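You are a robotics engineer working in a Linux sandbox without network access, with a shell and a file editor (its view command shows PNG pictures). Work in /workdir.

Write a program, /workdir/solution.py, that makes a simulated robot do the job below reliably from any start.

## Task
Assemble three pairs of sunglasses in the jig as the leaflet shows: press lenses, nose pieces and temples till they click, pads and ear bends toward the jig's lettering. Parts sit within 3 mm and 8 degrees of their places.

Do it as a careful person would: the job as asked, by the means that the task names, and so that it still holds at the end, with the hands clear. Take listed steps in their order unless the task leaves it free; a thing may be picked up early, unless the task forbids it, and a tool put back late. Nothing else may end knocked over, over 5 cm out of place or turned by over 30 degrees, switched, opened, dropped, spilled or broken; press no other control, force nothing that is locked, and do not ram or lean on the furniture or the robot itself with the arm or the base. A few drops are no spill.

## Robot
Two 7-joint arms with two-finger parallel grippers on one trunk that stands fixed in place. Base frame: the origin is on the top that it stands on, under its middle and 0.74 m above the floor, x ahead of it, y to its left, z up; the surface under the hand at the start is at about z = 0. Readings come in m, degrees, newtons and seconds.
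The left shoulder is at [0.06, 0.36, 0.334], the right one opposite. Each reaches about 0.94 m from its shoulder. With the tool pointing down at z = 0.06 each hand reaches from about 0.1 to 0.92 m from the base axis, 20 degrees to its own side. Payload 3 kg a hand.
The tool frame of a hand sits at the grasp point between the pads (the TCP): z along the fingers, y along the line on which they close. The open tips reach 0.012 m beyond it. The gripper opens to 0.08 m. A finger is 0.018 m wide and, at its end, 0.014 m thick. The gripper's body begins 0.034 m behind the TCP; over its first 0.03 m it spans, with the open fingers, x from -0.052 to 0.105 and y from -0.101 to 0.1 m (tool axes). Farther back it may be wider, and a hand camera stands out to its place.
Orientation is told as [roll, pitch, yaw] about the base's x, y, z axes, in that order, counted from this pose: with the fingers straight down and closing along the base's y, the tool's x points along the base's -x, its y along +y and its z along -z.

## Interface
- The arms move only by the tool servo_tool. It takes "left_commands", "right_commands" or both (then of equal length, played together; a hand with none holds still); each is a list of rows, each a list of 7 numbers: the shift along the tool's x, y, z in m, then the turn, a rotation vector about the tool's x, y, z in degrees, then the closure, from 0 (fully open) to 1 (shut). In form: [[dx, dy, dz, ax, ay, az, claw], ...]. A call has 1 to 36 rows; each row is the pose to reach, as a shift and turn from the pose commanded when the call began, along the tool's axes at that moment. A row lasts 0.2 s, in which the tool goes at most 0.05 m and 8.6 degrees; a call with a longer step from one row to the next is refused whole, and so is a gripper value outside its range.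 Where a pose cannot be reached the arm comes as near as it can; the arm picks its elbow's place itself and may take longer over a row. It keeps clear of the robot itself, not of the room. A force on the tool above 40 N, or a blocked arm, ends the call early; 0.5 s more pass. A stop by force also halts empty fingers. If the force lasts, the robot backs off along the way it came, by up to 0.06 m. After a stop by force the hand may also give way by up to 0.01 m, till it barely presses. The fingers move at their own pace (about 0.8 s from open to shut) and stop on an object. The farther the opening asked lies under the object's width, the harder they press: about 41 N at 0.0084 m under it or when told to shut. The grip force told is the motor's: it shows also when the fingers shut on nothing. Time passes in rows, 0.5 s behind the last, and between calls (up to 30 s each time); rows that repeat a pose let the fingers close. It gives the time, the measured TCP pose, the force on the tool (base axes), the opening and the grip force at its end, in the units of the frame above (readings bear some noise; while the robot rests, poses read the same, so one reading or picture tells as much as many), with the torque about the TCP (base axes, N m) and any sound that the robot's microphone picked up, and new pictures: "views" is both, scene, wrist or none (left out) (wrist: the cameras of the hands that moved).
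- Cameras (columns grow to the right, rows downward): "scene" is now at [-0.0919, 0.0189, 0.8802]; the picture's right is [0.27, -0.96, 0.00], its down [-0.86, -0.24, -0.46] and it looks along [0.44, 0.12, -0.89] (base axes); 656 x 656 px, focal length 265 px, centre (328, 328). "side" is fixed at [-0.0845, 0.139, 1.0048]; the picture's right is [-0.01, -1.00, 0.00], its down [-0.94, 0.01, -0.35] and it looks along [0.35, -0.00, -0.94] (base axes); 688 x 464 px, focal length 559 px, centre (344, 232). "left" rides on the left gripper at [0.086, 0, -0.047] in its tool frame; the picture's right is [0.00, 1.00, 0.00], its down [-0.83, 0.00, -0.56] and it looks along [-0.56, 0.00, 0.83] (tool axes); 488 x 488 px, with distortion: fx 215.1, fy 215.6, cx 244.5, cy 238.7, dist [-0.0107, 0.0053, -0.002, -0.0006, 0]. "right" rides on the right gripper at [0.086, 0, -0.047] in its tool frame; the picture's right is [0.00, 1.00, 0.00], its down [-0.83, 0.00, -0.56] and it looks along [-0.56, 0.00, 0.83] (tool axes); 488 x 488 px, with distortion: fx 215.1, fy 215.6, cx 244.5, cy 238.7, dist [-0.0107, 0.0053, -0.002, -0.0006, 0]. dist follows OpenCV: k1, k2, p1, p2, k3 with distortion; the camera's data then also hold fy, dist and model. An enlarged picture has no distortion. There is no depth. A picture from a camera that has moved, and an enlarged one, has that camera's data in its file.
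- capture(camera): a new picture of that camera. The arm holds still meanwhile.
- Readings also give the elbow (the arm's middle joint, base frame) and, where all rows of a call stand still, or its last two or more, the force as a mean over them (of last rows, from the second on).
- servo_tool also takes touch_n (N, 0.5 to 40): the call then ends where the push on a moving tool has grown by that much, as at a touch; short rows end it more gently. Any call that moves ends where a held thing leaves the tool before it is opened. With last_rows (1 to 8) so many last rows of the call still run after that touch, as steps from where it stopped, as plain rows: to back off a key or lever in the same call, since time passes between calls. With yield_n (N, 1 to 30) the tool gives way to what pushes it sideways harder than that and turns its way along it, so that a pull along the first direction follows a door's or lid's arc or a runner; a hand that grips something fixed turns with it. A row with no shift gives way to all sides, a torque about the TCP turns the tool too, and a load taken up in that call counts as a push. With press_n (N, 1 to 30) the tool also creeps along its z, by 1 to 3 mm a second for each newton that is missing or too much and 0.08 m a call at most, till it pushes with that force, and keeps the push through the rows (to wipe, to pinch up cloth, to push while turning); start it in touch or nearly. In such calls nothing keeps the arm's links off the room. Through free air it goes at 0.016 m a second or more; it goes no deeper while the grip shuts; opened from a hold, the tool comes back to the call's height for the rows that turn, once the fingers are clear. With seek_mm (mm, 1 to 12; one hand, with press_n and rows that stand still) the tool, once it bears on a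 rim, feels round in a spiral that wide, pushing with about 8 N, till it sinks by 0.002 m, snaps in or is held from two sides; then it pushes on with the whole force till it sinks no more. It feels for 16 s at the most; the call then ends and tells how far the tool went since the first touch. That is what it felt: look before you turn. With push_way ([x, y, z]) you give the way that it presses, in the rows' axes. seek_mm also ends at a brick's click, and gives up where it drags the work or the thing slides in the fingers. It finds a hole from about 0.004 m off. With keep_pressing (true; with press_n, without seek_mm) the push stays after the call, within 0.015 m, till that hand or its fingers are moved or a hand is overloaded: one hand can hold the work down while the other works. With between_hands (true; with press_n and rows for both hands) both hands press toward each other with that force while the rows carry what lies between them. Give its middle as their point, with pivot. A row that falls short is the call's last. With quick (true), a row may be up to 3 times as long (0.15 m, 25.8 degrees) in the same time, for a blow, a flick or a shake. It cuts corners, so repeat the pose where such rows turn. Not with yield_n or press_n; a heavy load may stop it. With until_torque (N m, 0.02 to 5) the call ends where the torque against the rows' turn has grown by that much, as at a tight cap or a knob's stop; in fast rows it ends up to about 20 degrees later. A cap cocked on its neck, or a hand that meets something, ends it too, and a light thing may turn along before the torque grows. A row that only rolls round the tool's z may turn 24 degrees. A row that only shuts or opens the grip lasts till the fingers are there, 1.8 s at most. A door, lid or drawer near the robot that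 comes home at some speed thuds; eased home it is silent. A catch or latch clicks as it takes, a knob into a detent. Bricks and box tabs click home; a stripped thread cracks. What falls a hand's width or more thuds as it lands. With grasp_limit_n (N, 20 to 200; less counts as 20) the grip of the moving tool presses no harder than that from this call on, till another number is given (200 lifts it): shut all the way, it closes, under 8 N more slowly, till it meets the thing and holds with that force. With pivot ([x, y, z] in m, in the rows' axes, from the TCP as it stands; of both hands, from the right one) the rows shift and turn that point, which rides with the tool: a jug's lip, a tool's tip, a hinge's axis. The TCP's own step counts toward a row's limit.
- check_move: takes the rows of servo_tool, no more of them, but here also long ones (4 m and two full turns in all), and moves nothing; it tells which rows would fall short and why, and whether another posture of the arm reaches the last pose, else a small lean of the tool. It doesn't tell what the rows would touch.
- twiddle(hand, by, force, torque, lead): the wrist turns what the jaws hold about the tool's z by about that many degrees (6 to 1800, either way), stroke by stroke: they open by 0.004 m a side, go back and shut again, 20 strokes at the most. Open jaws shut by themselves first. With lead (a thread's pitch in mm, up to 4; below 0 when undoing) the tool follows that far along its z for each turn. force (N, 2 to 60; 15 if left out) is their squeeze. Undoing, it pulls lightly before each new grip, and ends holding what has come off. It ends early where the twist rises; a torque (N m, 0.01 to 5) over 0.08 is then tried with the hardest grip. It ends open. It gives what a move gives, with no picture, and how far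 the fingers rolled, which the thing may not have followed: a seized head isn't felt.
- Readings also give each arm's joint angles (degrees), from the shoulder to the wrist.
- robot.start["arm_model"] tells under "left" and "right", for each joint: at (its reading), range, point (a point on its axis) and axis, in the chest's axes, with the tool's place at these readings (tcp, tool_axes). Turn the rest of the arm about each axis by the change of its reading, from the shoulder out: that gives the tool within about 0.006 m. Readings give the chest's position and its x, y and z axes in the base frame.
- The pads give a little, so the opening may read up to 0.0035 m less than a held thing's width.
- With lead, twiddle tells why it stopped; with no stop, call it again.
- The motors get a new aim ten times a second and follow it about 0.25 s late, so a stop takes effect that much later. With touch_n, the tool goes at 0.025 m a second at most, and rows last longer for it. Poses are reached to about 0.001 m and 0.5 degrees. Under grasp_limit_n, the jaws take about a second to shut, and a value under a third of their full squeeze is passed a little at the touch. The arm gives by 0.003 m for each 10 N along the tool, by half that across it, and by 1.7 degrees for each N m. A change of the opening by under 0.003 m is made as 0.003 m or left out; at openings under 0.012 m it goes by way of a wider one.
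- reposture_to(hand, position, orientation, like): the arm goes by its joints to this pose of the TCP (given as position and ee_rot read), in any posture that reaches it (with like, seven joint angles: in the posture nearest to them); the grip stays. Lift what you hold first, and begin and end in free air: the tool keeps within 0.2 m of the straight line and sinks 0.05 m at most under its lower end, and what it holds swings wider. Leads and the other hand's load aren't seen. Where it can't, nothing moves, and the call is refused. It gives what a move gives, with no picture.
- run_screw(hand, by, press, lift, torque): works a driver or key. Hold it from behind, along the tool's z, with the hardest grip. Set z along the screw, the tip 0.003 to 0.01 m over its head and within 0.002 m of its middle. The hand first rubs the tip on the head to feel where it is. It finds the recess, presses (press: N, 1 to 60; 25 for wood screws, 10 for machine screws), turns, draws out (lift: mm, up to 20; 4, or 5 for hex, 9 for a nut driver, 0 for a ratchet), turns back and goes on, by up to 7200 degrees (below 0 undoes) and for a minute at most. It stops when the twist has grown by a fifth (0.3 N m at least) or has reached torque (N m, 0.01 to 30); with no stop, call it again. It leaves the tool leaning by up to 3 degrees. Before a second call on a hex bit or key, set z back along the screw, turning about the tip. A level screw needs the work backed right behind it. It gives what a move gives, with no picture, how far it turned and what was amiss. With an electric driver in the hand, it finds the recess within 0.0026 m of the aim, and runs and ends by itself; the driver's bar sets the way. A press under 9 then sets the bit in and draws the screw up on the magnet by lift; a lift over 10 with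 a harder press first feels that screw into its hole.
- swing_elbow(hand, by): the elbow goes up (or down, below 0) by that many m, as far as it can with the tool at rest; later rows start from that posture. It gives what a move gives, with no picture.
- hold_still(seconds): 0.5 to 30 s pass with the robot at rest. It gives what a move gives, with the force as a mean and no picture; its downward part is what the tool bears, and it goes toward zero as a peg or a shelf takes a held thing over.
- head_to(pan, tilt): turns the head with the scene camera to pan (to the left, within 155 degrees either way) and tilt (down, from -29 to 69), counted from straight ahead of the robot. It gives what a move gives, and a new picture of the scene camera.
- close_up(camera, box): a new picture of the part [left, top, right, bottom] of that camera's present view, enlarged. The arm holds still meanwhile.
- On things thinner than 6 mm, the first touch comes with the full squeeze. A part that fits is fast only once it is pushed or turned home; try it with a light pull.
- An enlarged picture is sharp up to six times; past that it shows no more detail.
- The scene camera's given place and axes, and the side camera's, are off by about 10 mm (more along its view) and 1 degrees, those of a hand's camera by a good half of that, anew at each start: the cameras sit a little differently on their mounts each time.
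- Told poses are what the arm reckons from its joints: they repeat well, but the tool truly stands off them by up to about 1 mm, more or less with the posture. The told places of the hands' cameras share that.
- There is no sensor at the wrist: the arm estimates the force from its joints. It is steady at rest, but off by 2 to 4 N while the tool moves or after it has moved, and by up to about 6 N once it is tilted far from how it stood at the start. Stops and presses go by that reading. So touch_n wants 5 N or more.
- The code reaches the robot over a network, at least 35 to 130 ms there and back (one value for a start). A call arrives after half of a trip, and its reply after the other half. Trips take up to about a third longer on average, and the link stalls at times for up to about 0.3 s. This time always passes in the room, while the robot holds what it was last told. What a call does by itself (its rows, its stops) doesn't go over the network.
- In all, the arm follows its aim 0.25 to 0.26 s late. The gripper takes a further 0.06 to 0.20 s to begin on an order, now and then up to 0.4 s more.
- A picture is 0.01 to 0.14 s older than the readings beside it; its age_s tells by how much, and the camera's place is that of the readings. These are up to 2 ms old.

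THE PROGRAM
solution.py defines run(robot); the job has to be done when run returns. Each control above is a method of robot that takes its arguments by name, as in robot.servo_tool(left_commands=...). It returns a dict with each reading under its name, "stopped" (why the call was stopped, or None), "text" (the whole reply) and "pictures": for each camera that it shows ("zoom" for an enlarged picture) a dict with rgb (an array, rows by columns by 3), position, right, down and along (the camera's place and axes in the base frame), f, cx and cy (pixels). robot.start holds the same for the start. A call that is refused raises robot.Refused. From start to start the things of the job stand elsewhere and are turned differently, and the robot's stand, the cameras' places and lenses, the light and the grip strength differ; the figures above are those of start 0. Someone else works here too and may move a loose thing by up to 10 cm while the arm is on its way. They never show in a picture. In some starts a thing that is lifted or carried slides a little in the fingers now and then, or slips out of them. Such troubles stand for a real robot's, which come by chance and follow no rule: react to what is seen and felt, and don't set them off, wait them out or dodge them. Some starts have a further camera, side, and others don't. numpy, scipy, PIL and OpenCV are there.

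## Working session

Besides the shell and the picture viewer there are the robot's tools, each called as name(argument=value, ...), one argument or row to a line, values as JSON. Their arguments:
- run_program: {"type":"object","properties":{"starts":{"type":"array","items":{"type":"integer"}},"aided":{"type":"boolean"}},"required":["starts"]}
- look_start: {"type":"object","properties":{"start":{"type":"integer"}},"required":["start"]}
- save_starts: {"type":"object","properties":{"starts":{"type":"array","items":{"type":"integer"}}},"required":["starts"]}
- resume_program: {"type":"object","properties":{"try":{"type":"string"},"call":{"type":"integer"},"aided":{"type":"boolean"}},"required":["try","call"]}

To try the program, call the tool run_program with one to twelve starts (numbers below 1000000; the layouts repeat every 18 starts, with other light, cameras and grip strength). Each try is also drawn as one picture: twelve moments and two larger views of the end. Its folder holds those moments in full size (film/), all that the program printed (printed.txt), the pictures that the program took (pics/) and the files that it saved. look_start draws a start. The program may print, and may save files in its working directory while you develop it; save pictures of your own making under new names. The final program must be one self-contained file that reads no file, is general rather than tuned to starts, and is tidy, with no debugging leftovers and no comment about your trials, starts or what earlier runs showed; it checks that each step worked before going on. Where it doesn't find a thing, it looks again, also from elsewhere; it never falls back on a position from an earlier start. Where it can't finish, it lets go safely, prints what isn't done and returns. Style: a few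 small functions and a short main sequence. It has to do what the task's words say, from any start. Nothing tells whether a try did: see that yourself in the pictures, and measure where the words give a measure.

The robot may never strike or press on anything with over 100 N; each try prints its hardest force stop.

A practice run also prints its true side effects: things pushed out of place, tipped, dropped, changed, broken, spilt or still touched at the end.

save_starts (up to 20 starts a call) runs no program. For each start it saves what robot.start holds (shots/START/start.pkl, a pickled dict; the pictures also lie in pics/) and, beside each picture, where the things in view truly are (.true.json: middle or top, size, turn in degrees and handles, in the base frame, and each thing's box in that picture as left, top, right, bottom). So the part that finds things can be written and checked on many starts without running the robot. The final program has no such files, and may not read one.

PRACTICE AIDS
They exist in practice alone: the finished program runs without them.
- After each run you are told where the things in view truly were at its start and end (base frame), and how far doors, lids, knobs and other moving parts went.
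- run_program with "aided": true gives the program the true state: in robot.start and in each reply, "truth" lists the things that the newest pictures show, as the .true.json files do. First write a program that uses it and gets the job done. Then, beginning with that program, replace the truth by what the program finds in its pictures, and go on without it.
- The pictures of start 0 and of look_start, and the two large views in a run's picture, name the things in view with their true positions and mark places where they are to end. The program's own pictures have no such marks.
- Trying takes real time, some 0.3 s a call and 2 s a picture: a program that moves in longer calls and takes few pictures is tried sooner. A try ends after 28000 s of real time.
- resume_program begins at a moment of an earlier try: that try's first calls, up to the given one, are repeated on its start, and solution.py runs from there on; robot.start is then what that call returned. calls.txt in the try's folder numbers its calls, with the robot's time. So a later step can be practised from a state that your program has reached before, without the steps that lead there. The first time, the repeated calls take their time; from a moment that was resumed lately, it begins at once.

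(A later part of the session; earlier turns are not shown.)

```bash
cd /workdir && cat src/50_arm.py src/60_plan.py
```

```text
# ---------------------------------------------------------------- the arms

class Mishap(Exception):
    """A step did not go as meant."""


class Gone(Mishap):
    """A part is no longer where it was."""

    def __init__(self, part, how):
        super().__init__(f'a {part.kind.name} {how}')
        self.part = part


class Chain:
    """The kinematics of one arm."""

    def __init__(self, start, name):
        model = start['arm_model'][name]
        chest = frame(np.multiply(start['chest position'], 1000), np.transpose(start['chest axes']))
        self.points = apply(chest, np.multiply(model['point'], 1000))
        self.axes = unit(model['axis'] @ chest[:3, :3].T)
        self.tool = chest @ frame(np.multiply(model['tcp'], 1000), np.transpose(model['tool_axes']))
        self.rest = np.array(model['at'])
        self.low, self.high = np.transpose(model['range']) + [[4], [-4]]

    def forward(self, joints):
        """For rows of joint angles: the tool's poses, and points on and directions of the joints' axes."""
        turns = Rotation.from_rotvec((self.axes * (joints - self.rest)[:, :, None]).reshape(-1, 3), degrees=True)
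        axes, offset, points, ways = np.eye(3)[None].repeat(len(joints), 0), 0, [], []
        for point, axis, rotation in zip(self.points, self.axes, turns.as_matrix().reshape(-1, 7, 3, 3).swapaxes(0, 1)):
            points.append(axes @ point + offset)
            ways.append(axes @ axis)
            axes = axes @ rotation
            offset = points[-1] - axes @ point
        return frame(offset, axes) @ self.tool, np.stack(points, 1), np.stack(ways, 1)

    def solve(self, pose, joints, rounds=30):
        """Moves rows of joint angles toward a tool pose. Returns them, and which of them reach it."""
        for _ in range(rounds):
            tools, points, ways = self.forward(joints)
            angles = Rotation.from_matrix(pose[:3, :3] @ tools[:, :3, :3].swapaxes(1, 2)).as_rotvec()
            errors = np.c_[place(pose) - place(tools), 200 * angles]
            if np.abs(errors).max() < .5:
                break
            effects = np.concatenate([np.cross(ways, place(tools)[:, None] - points), 200 * ways], 2)
            weights = np.tile([1, 1, .3, 1, 1, 1, 1], (len(joints), 1))
            for _ in range(2):
                weighted = effects * weights[:, :, None]
                pulls = np.linalg.solve(weighted.swapaxes(1, 2) @ effects + 100 * np.eye(6), errors[:, :, None])
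                steps = np.degrees(weighted @ pulls)[:, :, 0]
                weights = np.where(np.where(steps < 0, joints <= self.low, joints >= self.high), .001, weights)
            joints = np.clip(joints + steps / np.maximum(1, np.abs(steps).max(1)[:, None] / 25), self.low, self.high)
        return joints, np.abs(errors).max(1) < 1

    def postures(self, pose):
        """Rows of joint angles that reach a tool pose."""
        sign, (x, y, _) = self.axes[0, 2], place(pose) - self.points[0]
        bends = [(0, 0, 40), (25, 0, 40), (-25, 0, 40), (0, 70, 15), (0, -70, 15)]
        bends += [(elbow, wrist, -15) for elbow in (-30, 0, 30) for wrist in (-140, 140)]
        seeds = np.array([(sign * np.degrees(np.arctan2(y, x)), 10, a, 130, b, c, 0) for a, b, c in bends])
        roll = inv(self.forward(seeds)[0]) @ pose
        seeds[:, 6] = (sign * np.degrees(np.arctan2(roll[:, 1, 0] - roll[:, 0, 1], roll[:, 0, 0] + roll[:, 1, 1]))
                       + 225) % 360 - 225
        joints, reached = self.solve(pose, seeds)
        return joints[reached]

    def strain(self, joints):
        """How awkward postures are: twisted, or near the joints' ends."""
        room = np.minimum(joints - self.low, self.high - joints)
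        return np.abs(joints[:, 4]) / 100 + np.abs(joints[:, 2]) / 60 + np.maximum(0, 1.5 - room / 8).sum(1)

    def bones(self, joints):
        """The middles of balls that fill the arm from the shoulder to the wrist, for rows of joint angles."""
        tools, points, ways = (np.swapaxes(array, 0, 1) for array in self.forward(joints))
        shoulder = [points[1] + side * ways[1] for side in (-70, 0, 70)]
        elbow = [points[2], points[3] - 55 * ways[3], points[3] + 55 * ways[3]]
        forearm = np.linspace(points[3], points[4], 5)
        wrist = [*forearm[3:] - 72 * ways[5], points[6] - 107 * tools[:3, :, 2].T, points[6]]
        return np.stack([*shoulder, *np.linspace(points[1], points[2], 4)[1:-1], *elbow, *forearm, *wrist], 1)


def hand_boxes(narrow, wide):
    """The room that the hand takes with its jaws between two openings, as low and high corners in the tool frame."""
    boxes = [(-24, -105, -100, 24, 105, -32), (-36, -50, -110, 36, 50, -42), (-48, -48, -200, 48, 48, -97),
             (-56, -19, -88, -28, 19, -40), (30, -21, -103, 113, 21, -42)]
    for half, inner, outer, back, tip in ((5.5, 0, 14.5, 0, 12), (8.8, 0, 15, -7, 9.5), (10, 8, 21, -16, -6),
                                          (10.5, 13, 27, -37, -16)):
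        near, far = narrow / 2 + inner, wide / 2 + outer
        boxes += [(-half, near, back, half, far, tip), (-half, -far, back, half, -near, tip)]
    return np.reshape(boxes, (-1, 2, 3))


@cache
def hand_cloud(narrow, wide, step):
    return Shape(*[box(*corners.T.ravel()) for corners in hand_boxes(narrow, wide)]).cloud(step)


BALL = 70 * unit(Shape(box(-1, 1, -1, 1, -1, 1)).cloud(.5))


def camera_pose(shot):
    axes = Rotation.from_matrix(np.transpose([shot['right'], shot['down'], shot['along']])).as_matrix()
    return frame(np.multiply(shot['position'], 1000), axes)


class Arm:
    """One arm with its gripper and camera."""

    def __init__(self, robot, name):
        self.robot, self.name, self.chain = robot, name, Chain(robot.start, name)
        self.lens = robot.start['pictures'][name]
        self.mount, self.grey, self.claw, self.snapped = np.eye(4), 160, 0, False
        self.held, self.grip, self.failures, self.trail = None, None, [], []
        self.read(robot.start)
        self.aim, self.camera = self.pose, inv(self.pose) @ camera_pose(self.lens)
        self.base = self.chain.points[0, :2]
        self.foot = Shape(solid(lathe(*self.base, [(100, 0), (100, 20), (82, 50), (82, 420)], 40))).cloud(15)
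        self.parking = shift(350, self.base[1], 700) @ DOWN
        postures = self.chain.postures(self.parking)
        self.parked = postures[self.chain.strain(postures).argmin()]

    def read(self, reply):
        position, angles = np.multiply(reply[f'{self.name}_position'], 1000), reply[f'{self.name}_ee_rot']
        self.pose, self.joints = frame(position) @ turn('xyz', *angles) @ DOWN, np.array(reply[f'{self.name}_joint angles'])
        self.width, self.push = reply[f'{self.name}_gripper_width'] * 1000, reply[f'{self.name}_contact_force'][2]
        self.snapped |= 'snap' in reply['text']
        if self.held:
            self.held.pose = self.pose @ inv(self.grip.pose)
            if self.width < self.grip.width - (6 if self.grip.rough else 2.5) or 'left the tool' in reply['text']:
                part, self.held, self.aim = self.held, None, self.pose
                raise Gone(part, 'slipped out of the fingers')
        return reply

    def body(self, joints):
        """Points on the arm and its hand in a posture."""
        bones, tool = self.chain.bones(joints[None])[0], self.chain.forward(joints[None])[0][0]
        return np.vstack([self.foot, *bones[:, None] + BALL, apply(tool, hand_cloud(0, 80, 15))])

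    def play(self, poses, **options):
        """Leads the tool through poses, one a row."""
        rows = np.c_[twist(inv(self.aim) @ np.array(poses)) / ([1000] * 3 + [1] * 3), np.full(len(poses), self.claw)]
        reply = self.read(self.robot.servo_tool(**{f'{self.name}_commands': rows.tolist()}, **options))
        strayed = reply['stopped'] or norm(place(poses[-1]) - place(self.pose)) > 1.5
        self.aim = self.pose if strayed else poses[-1]
        return reply

    def glide(self, goal, step=12, **options):
        """Moves the tool in a straight line."""
        way = twist(inv(self.aim) @ goal)
        count = int(np.clip(np.ceil(max(norm(way[:3]) / step, norm(way[3:]) / 4)), 1, 35))
        return self.play([*self.aim @ untwist(np.linspace(0, way, count + 1)[1:]), goal], **options)

    def lower(self, goal):
        """Moves over a pose, then gently down to it or to a touch on the way. Returns how far above it the tool ends."""
        self.glide(shift(z=self.aim[2, 3] - goal[2, 3]) @ goal)
        if self.aim[2, 3] - goal[2, 3] < 25 or not self.glide(shift(z=18) @ goal, 4, touch_n=8)['stopped']:
            self.glide(goal, 1.2, touch_n=6)
        return self.pose[2, 3] - goal[2, 3]

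    def rise(self, height):
        """Lifts the tool straight up to a height."""
        for _ in range(2):
            if self.pose[2, 3] < height - 3:
                self.glide(shift(z=height - self.aim[2, 3]) @ self.aim, 8)

    def jaws(self, opening, **options):
        claw = float(np.clip(1 - opening / 80, 0, 1))
        if claw != self.claw or options:
            self.claw = claw
            self.play([self.aim] * 2, **options)

    def release(self, opening):
        """Slackens the grip before it opens, so that the pads do not flick a light part away."""
        self.held = None
        self.jaws(self.width)
        self.jaws(opening)

    def press(self):
        """Pushes down harder and harder, then eases off. Tells whether something snapped."""
        way = (-self.aim[2, :3]).tolist()
        pushes = [(0, dict(press_n=force, push_way=way)) for force in (12, 18, 24, 30)] + [(1.2, {}), (1, {}), (4, {})]
        for depth, options in pushes:
            if self.snapped or self.play([shift(z=-depth) @ self.aim] * 4, **options)['stopped']:
                break
        if self.push > 8:
            self.glide(shift(z=(self.push - 4) / 3) @ self.aim, 1.5)
        return self.snapped

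    def swing(self, joints, pose=None):
        """Goes by the joints to a posture, or leads the tool along the same way. Tells whether it got there."""
        pose = self.chain.forward(joints[None])[0][0] if pose is None else pose
        try:
            reply = self.read(self.robot.reposture_to(hand=self.name, position=(place(pose) / 1000).tolist(),
                                                      orientation=roll_pitch_yaw(pose @ DOWN).tolist(), like=joints.tolist()))
            self.aim = self.pose if reply['stopped'] else pose
        except self.robot.Refused:
            if np.abs(joints - self.joints)[[2, 4]].max() > 35:
                return False
            reply = self.play([*self.chain.forward(np.linspace(self.joints, joints, 31)[1:-1])[0], pose, pose])
        if reply['stopped']:
            self.failures.append(pose)
            raise Mishap(f'the {self.name} arm was stopped on its way')
        return norm(place(self.pose) - place(pose)) < 5

    def outline(self):
        """The hand as a (shape, pose) pair."""
        return Shape(*finger_solids(self.width), box(-21, 21, -102, 102, -100, -36)), self.pose

    def snap(self, point=None, radius=0, blockers=()):
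        """An enlarged picture of what lies within a radius of a point, or of the whole view."""
        lens, size = self.lens, len(self.lens['rgb'])
        corner, side = np.zeros(2), size
        if point is not None:
            local = apply(inv(self.pose @ self.camera @ self.mount), point)[0]
            side = np.clip(2 * lens['f'] * radius * norm(local) / local[2] ** 2, size / 6, size)
            corner = np.clip(local[:2] / local[2] * lens['f'] + (lens['cx'], lens['cy']) - side / 2, 0, size - side)
        shot = self.robot.close_up(camera=self.name, box=[int(v) for v in (*corner, *corner + side)])['pictures']['zoom']
        return Picture(shot['rgb'], camera_pose(shot) @ self.mount, shot['f'], np.array([shot['cx'], shot['cy']]) - .5,
                       self.grey, [self.outline(), *blockers])


# ---------------------------------------------------------------- planning

Stop = namedtuple('Stop', 'arm pose hover joints')
CORNERS = np.indices((2, 2, 2)).reshape(3, -1).T
PALM = np.vstack([low + CORNERS[1::2] * (high - low) for low, high in hand_boxes(0, 0)[:5]])
KNUCKLES, BERTH = ((0, -62, -70), (0, 62, -70)), 141.5     # the robot keeps these that far from its feet's axes


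def clearance(poses, boxes, obstacles, cap=15):
    """For each pose of some boxes, their distance from the table and from obstacle points, up to a cap."""
    room = np.full(len(poses), float(cap))
    for low, high in boxes:
        corners = apply(poses, low + CORNERS * (high - low)).reshape(len(poses), 8, 3)
        room = np.minimum(room, corners[:, :, 2].min(1))
        near = obstacles
        for axis in (2, 1, 0):
            near = near[(near[:, axis] > corners[..., axis].min() - cap) & (near[:, axis] < corners[..., axis].max() + cap)]
        if len(near):
            beyond = np.abs(apply(shift(*-(low + high) / 2) @ inv(poses), near)) - (high - low) / 2
            room = np.minimum(room, (norm(np.maximum(beyond, 0), axis=2) + np.minimum(beyond.max(2), 0)).min(1))
    return room


def relief(things):
    """A function that tells how far points lie above the table, or above some (shape, pose) pairs on it."""
    heights = np.zeros((2000, 2000), np.float32)
    triangles = np.vstack([apply(pose, shape.triangles) for shape, pose in things])
    for corners in triangles[np.argsort(triangles[:, :, 2].mean(1))]:
        cv2.fillConvexPoly(heights, np.int32(corners[:, :2] + 1000.5), corners[:, 2].mean())
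    heights = cv2.erode(heights, np.ones((5, 5)))
    return lambda points: points[..., 2] - sample(heights, points[..., :2] + 1000)


class Room:
    """The free room round one arm, among obstacle points."""

    def __init__(self, arm, obstacles):
        self.arm, self.points = arm, obstacles
        self.tall = KDTree(obstacles[(obstacles[:, 2] > 23) & (norm(obstacles[:, :2] - arm.base, axis=1) > 105)])

    def around_arm(self, joints):
        """For each row of joint angles, the distance of the elbow, forearm and wrist from everything."""
        bones = self.arm.chain.bones(joints)[:, 5:]
        beside = np.hypot(norm(bones[:, :, :2] - self.arm.base * (1, -1), axis=2), np.maximum(bones[:, :, 2] - 400, 0))
        return np.min([bones[:, :, 2] - 25, beside - 102, self.tall.query(bones, distance_upper_bound=80)[0]], (0, 2)) - 58

    def around_hand(self, poses, cap=15):
        """For each tool pose, the distance of the hand as it is now, with its load, from everything."""
        arm = self.arm
        room = clearance(poses, hand_boxes(arm.width, arm.width), self.points, cap)
        if arm.held:
            room = np.minimum(room, clearance(poses @ inv(arm.grip.pose), arm.held.kind.box, self.points, cap))
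        return room

    def along(self, path):
        """For each row of joint angles, the distances of the hand with its load and of the arm from everything."""
        pieces = np.array_split(self.arm.chain.forward(path)[0], len(path) // 10 + 1)
        return np.c_[np.concatenate([self.around_hand(poses) for poses in pieces]), self.around_arm(path)]

    def posture(self, pose, hover, joints_before):
        """The cheapest (cost, Stop) that lets the arm go straight between a hover pose and a pose."""
        chain = self.arm.chain
        high = chain.postures(hover) if norm(place(pose) - chain.points[0]) < 1000 else []
        if not len(high):
            return None
        low, usable = chain.solve(pose, high)
        room = self.around_arm(np.vstack([high, low])).reshape(2, -1).min(0)
        usable &= (np.abs(high - low).max(1) < 40) & (room > 0) & (np.maximum(np.abs(high), np.abs(low))[:, 2] < 47)
        costs = (chain.strain(high) + chain.strain(low)) / 2 + np.abs(high - joints_before).max(1) / 300
        costs = np.where(usable, costs + np.maximum(0, 1 - room / 20), np.inf)
        return (costs.min(), Stop(self.arm, pose, hover, high[costs.argmin()])) if usable.any() else None

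    def approach(self, pose, hand, joints_before, load=None, load_pose=None):
        """The cheapest (cost, Stop) for coming straight down to a pose with the boxes of a hand and of its load."""
        points = self.points[norm(self.points[:, :2] - place(pose)[:2], axis=1) < 240]
        snugness = clearance(pose[None], hand, points, 4)[0]
        if snugness < .2:
            return None
        line = frame(np.outer(np.arange(8, 210, 8), UP))
        way = room = clearance(line @ pose, hand, points)
        if load is not None:
            way = np.minimum(way, clearance(line @ load_pose, load, points[points[:, 2] > max(35, place(pose)[2] - 20)]))
            room = np.minimum(room, clearance(line @ load_pose, load, points))
        room = np.where(np.minimum.accumulate(way) > .2, room, 0)[4:]
        heights = np.nonzero(room > np.clip(room.max() - 1, 5, 12))[0] + 4
        offer = self.posture(pose, line[heights[0]] @ pose, joints_before) if len(heights) else None
        return offer and (offer[0] + heights[0] / 15 + max(0, 2 - snugness) / 2, offer[1])


def cheapest(options, price, enough=4):
    """Prices (estimate, option) pairs, the most hopeful first. Returns the best (cost, result), or None."""
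    offers = []
    for estimate, option in sorted(options, key=first):
        if len(offers) >= enough or estimate >= min(map(first, offers), default=np.inf):
            break
        if offer := price(*option):
            offers.append((estimate + offer[0], offer[1]))
    return min(offers, key=first, default=None)


def reach_estimate(arm, poses):
    """A rough cost of tool poses, from their lean, their distances from the shoulders and the failures near them."""
    bases, ends = arm.base * [(1, 1), (1, -1)], apply(poses, KNUCKLES)
    own, other = (norm(place(poses)[..., :2] - base, axis=-1) for base in bases)
    clear = np.all([(norm(ends[..., :2] - base, axis=-1) > BERTH) | (ends[..., 2] > 450) for base in bases], (0, -1))
    failures = sum((norm(place(poses - old), axis=-1) < 30) & (norm((poses - old)[..., :3, :3], axis=(-2, -1)) < .4)
                   for old in arm.failures)
    awkward = np.maximum(0, 330 - own) / 50 + np.maximum(0, own - 680) / 80 + np.maximum(0, 300 - other) / 100
    lean = angle(-poses[..., :3, 2], UP)
    usable = clear & (lean < 82) & (lowest(poses, PALM) > 0) & (failures < 2)
    return np.where(usable, lean / 25 + awkward + 3 * failures, np.inf)


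def waypoints(route, step):
    """The postures along a route after its first, at most a step apart in each joint but the last."""
    counts = np.ceil(np.abs(np.diff(route, axis=0) * ([1] * 6 + [.6])).max(1) / step + 1e-9).astype(int)
    return np.vstack([np.linspace(a, b, count + 1)[1:] for a, b, count in zip(route, route[1:], counts)])


def stepping_stones(arm, goal):
    """Yields postures to go by on the way to a goal, the plainest first: the way it came is one."""
    def lifted(joints, height):
        pose = arm.chain.forward(joints[None])[0][0]
        return arm.chain.solve(shift(z=max(0, height - pose[2, 3])) @ pose, joints[None], 8)[0][0]

    for height in (100, 160, 230, 320, 420):
        yield from (lifted(joints, height) for joints in (arm.joints, goal, (arm.joints + goal) / 2))
    yield from arm.trail
    for _ in range(300):
        blend = rng.dirichlet((.5, .5, .2)) @ (arm.joints, goal, arm.parked) + rng.normal(size=7) * rng.uniform(3, 25)
        yield lifted(np.clip(blend, arm.chain.low, arm.chain.high), rng.uniform(50, 400))


def find_route(room, goal, plain=True):
    """A list of postures that leads clear of everything from the arm's present one to a goal, or None."""
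    def clear(a, b):
        return all((room.along(waypoints([a, b], step)) > need).all() for step in (8, 1.5))

    start = room.arm.joints
    need = np.minimum(room.along(np.array([start, goal])).min(0) - 3, 10)
    if plain and clear(start, goal):
        return [start, goal]
    trees = [[start]], [[goal]]
    for stone in islice(stepping_stones(room.arm, goal), 0 if plain else 15, None):
        nearest = [sorted(tree, key=lambda path: norm(path[-1] - stone) + 40 * len(path))[:3] for tree in trees]
        links = [next((path + [stone] for path in paths if clear(path[-1], stone)), None) for paths in nearest]
        if all(links):
            return links[0] + links[1][-2::-1]
        for tree, link in zip(trees, links):
            tree += [link] if link else []
    return None


def travel(stop, room):
    """Takes the arm to the stop's hover pose by a way that is clear of the obstacles."""
    for plain in (True, False, False):
        route = find_route(room, stop.joints, plain)
        if route and all(stop.arm.swing(joints) for joints in waypoints(route, 45)[:-1]):
            if stop.arm.swing(stop.joints, stop.hover):
                stop.arm.trail = [*route[-2::-1], *stop.arm.trail][:12]
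                return
    stop.arm.failures.append(stop.pose)
    raise Mishap(f'the {stop.arm.name} arm found no way')
```

```bash
cd /workdir && cat src/70_cell.py
```

```text
# ---------------------------------------------------------------- looking about

POLE = Shape(solid(lathe(-20, 0, [(75, 0), (75, 900)]))).cloud(15)
SPOTS = [(x, y, 14) for y in range(-375, 376, 150) for x in (-200, -50, 100)]
SPOTS += [(250, y, 14) for y in (375, 225, -225, -375)] + [(x, 510, 14) for x in (-200, -50, 100, 250)]
SPOTS += [(-330, y, 14) for y in range(-375, 511, 150)]


class Cell:
    """The two arms, and what is known of the things before them. One arm works while the other is parked."""

    def __init__(self, robot):
        self.arms = [Arm(robot, name) for name in ('left', 'right')]
        self.arm, self.jig, self.leaflet, self.heights = None, None, None, None
        self.fixtures, self.parts = np.zeros((0, 3)), []

    def room(self, arm, passed=None):
        """The room that an arm has, once the other one has made way if it can."""
        clouds, other = [part.cloud() for part in self.parts if part not in (passed, arm.held)], self.other(arm)
        body = other.body(other.parked if other is self.arm and other.held in (None, passed) else other.joints)
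        return Room(arm, np.vstack([self.fixtures, POLE, *clouds, arm.foot, body]))

    def other(self, arm):
        return self.arms[arm is self.arms[0]]

    def blockers(self, passed=None):
        """The tall things that may hide something, as (shape, pose) pairs."""
        temples = [(part.kind.shape, part.pose) for part in self.parts
                   if part.stands() and part not in (passed, self.arm.held)]
        return [(LEAFLET, self.jig @ self.leaflet), (HOLDERS, self.jig), *temples]

    def park(self, arm):
        travel(Stop(arm, arm.parking, arm.parking, arm.parked), self.room(arm))

    def go(self, stop):
        if self.arm and stop.arm is not self.arm:
            self.park(self.arm)
        self.arm = stop.arm
        travel(stop, self.room(stop.arm))

    def switch_cost(self, arm):
        return 0 if arm is self.arm else 1.5

    def viewpoint(self, point, radius, distance, slant=0, heading=None, unlike=(), arms=None, turning=150):
        """A stop from which a camera sees a ball: at about a slant and a heading, and unlike some pictures."""
        options, room = [], cache(self.room)
        for arm, yaw, pitch, aside in product(arms or self.arms, yaws(45), (-15, 0, 17, 34), (0, -17, -34)):
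            attitude = yaw @ turn('y', pitch) @ DOWN
            camera = attitude @ arm.camera @ arm.mount
            sight = (camera @ turn('x', -aside))[:3, 2]
            pose = frame(point - distance * sight - place(camera)) @ attitude
            if abs(aside) + np.degrees(np.arctan(radius / distance)) < 47:
                cost = sum(8 * np.exp(-(angle(sight, point - place(other.camera)) / 25) ** 2) for other in unlike)
                cost += abs(angle(-sight, UP) - slant) / 20 + norm(twist(inv(arm.pose) @ pose)[3:]) / turning
                cost += 0 if heading is None else angle(sight * (1, 1, 0), heading) / 30 - 4 * sight[2]
                options.append((cost + reach_estimate(arm, pose) + self.switch_cost(arm), (arm, pose)))

        def price(arm, pose):
            return room(arm).around_hand(pose[None], 30)[0] > 25 and room(arm).posture(pose, pose, arm.joints)

        if offer := cheapest(options, price):
            return offer[1]
        raise Mishap('no camera can be brought to a place')

    def look(self, point, radius, distance, passed=None, **wishes):
        """Brings a camera to a ball and takes a picture of it. A view that cannot be reached gives way to another."""
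        try:
            self.go(self.viewpoint(point, radius, distance, **wishes))
        except Mishap:
            self.go(self.viewpoint(point, radius, distance, **wishes))
        return self.arm.snap(point, radius, self.blockers(passed))

    def glance(self, point, radius, line):
        """A picture of a ball along a level line, taken by the idle arm while the working one stays."""
        arm = self.other(self.arm)
        heading = line * np.sign(line[:2] @ (point[:2] - arm.base))
        try:
            travel(self.viewpoint(point, radius, 340, 50, heading, arms=[arm]), self.room(arm))
            return arm.snap(point, radius, [*self.blockers(), self.arm.outline()])
        finally:
            self.park(arm)

    def set_jig(self, pose):
        self.jig, self.heights = pose, relief([(STATION, pose)])
        cloud = np.vstack([STATION.cloud(3), HOLDERS.cloud(3), SURROUNDINGS.cloud(15), apply(self.leaflet, LEAFLET.cloud(6))])
        self.fixtures = apply(pose, cloud[cloud[:, 2] > 1])

    def find_station(self):
        """Finds the jig with its trays, and the leaflet behind it, in views from high up."""
        pictures, found = [], []
        for y in (100, -100, 300, -300):
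            point = np.array([430, y, 10])
            self.go(self.viewpoint(point, 500, 550))
            pictures.append(self.arm.snap())
            for pose in matches(STATION, (0, 9), yaws(4), pictures[-1], point, 350, 4)[:3]:
                pose = fit(STATION, pose, pictures[-1:], (6, 6, 6, 1, 1, 2, 6), 2)
                found.append((support(STATION, pose, pictures[-1], 2), pose))
            mark, pose = max(found, key=first)
            if mark > .45 and y < 0:
                break
        if mark < .3:
            raise Mishap('the jig was not found')
        sheets = [fit(SHEET, pose @ shift(x, y), pictures, (8, 15, .1, .1, .1, 3, 0), 2, np.eye(4))
                  for x, y in product((145, 170), range(-140, 141, 35))]
        sheet = max(sheets, key=lambda sheet: sum(support(SHEET, sheet, picture, 2) for picture in pictures))
        self.leaflet = level(inv(pose) @ sheet, 0)
        self.set_jig(level(pose, 0))
        self.parts = [Part(TEMPLE['cream'], self.jig @ slot, 0) for slot in RACK]

    def calibrate(self, arm):
        """Finds how a hand's camera truly sits, from views of the jig and of the fingers."""
        pictures, views, greys = [], [], []
        while len(views) < 6 and len(pictures) < 9:
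            pictures.append(self.look(place(self.jig), 175, 290, slant=30, unlike=pictures, arms=[arm]))
            pose = fit(JIG, self.jig, pictures[-1:], (8, 8, 8, 1, 1, 1, 4), .8)
            pose = polish(JIG, pose, pictures[-1:], (10, 10, 10, 3, 3, 3, 0), .55)
            if support(JIG, pose, pictures[-1], .55) > .5:
                views.append((pictures[-1].camera, pose))
                greys.append(np.median(skin_colours(NESTS, pose, pictures[-1]), 0))
        if len(views) < 4:
            raise Mishap(f'the {arm.name} camera does not show the jig')
        mount, _ = solve_mount(self.jig, views, [])
        arm.jaws(30)
        picture, fingers = arm.snap(place(arm.pose), 30), Shape(*finger_solids(30))
        picture.camera, picture.blockers = inv(arm.pose) @ picture.camera, []
        pose = fit(fingers, picture.camera @ inv(picture.camera @ mount), [picture], (1, 1, 1, 1, 1, 1, 0), .2)
        pose = polish(fingers, pose, [picture], (5, 5, 5, 2, 2, 2, 0), .15)
        arm.mount, jig = solve_mount(self.jig, views, [(picture.camera, pose)])
        arm.grey = np.median(greys, 0)
        arm.jaws(80)
        self.set_jig(jig)

    def read_rack(self):
        """Tells which temples stand in the rack."""
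        middle, pictures = apply(self.jig, HOLDERS.middle + (0, 10, 60))[0], []
        for _ in range(2):
            pictures.append(self.look(middle, 150, 320, slant=45, unlike=pictures))
            pictures[-1].blockers = pictures[-1].blockers[:3]
        self.parts = [part for part in self.parts if part.seat or not part.stands()]
        for slot in RACK:
            pose = fit(TEMPLE['cream'].shape, self.jig @ slot, pictures, (.4, .4, .3, .7, .7, .7, 0), .6, np.eye(4))
            part = max((Part(kind, pose, merit(kind, pose, pictures)) for kind in TEMPLE.values()), key=lambda part: part.merit)
            if part.merit > part.kind.sure / 2:
                self.parts.append(part)

    def is_known(self, found, passed=None):
        return any(part.kind is found.kind and part is not passed and norm(part.middle() - found.middle()) < 10
                   for part in self.parts)

    def buries(self, part):
        """Tells whether a part would stick in the jig, a tray or the leaflet."""
        x, y, z = apply(inv(self.jig @ self.leaflet), part.cloud()).T
        return np.quantile(self.heights(part.cloud()), .1) < -2.5 or np.mean((abs(y) < 215) & (x > .58 * z)) > .3

    def inspect(self, part):
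        """Measures a lying part from two sides. Tells whether it was there."""
        kind, middle, pictures = part.kind, part.middle(), []
        for _ in range(2):
            pictures.append(self.look(middle, kind.shape.radius + 22, 170 + kind.shape.radius, part,
                                      slant=15, unlike=pictures, turning=40 if pictures else 150))
        if kind in LENS.values() and norm(middle - place(self.jig)) < 150:
            pictures += [silhouette(picture, kind.tint) for picture in pictures]
        found = sightings(kind, pictures, middle, 20, 1, [part.pose])
        found = [new for new in found if new.merit > kind.sure and not self.is_known(new, part) and not self.buries(new)]
        if found:
            gap = self.heights(found[0].cloud()).min()
            part.pose, part.merit = shift(z=-max(gap, -1.5) * (gap < 2.5)) @ found[0].pose, found[0].merit
        return bool(found)

    def missing(self):
        known = [part.kind for part in self.parts if not part.is_doubtful()]
        return [kind for kind in KINDS if known.count(kind) < kind.count]

    def scan(self, spot):
        """Looks for the missing parts round a spot, and more closely at those that are unclear or tilted."""
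        picture = self.look(spot, 165, 380)
        for kind in self.missing():
            doubted = []
            for part in sightings(kind, [picture], spot, 80, kind.count):
                fresh = all(norm(part.middle() - middle) > 15 for middle in doubted) and not self.is_known(part)
                if fresh and part.merit > .6 * kind.sure and kind in self.missing():
                    doubted.append(part.middle())
                    if part.merit > 1.4 * kind.sure and abs(part.pose[2, 2]) > .95 or self.inspect(part):
                        self.parts.append(part)

    def search(self, near=None):
        """Looks over the table, from near a point on, until all parts are known."""
        if set(self.missing()) & set(TEMPLE.values()):
            self.read_rack()
        spots = apply(self.jig, SPOTS)
        for spot in spots if near is None else spots[np.argsort(norm(spots - near, axis=1))]:
            if self.missing() and spot[0] > 0:
                with suppress(Mishap):
                    self.scan(spot)

    def prepare(self):
        for arm in self.arms:
            arm.rise(450)
        for arm in self.arms:
            self.park(arm)
        self.find_station()
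        for arm in sorted(self.arms, key=self.switch_cost):
            self.calibrate(arm)
        self.search()
        for part in self.parts:
            part.may_have_tumbled = False
```

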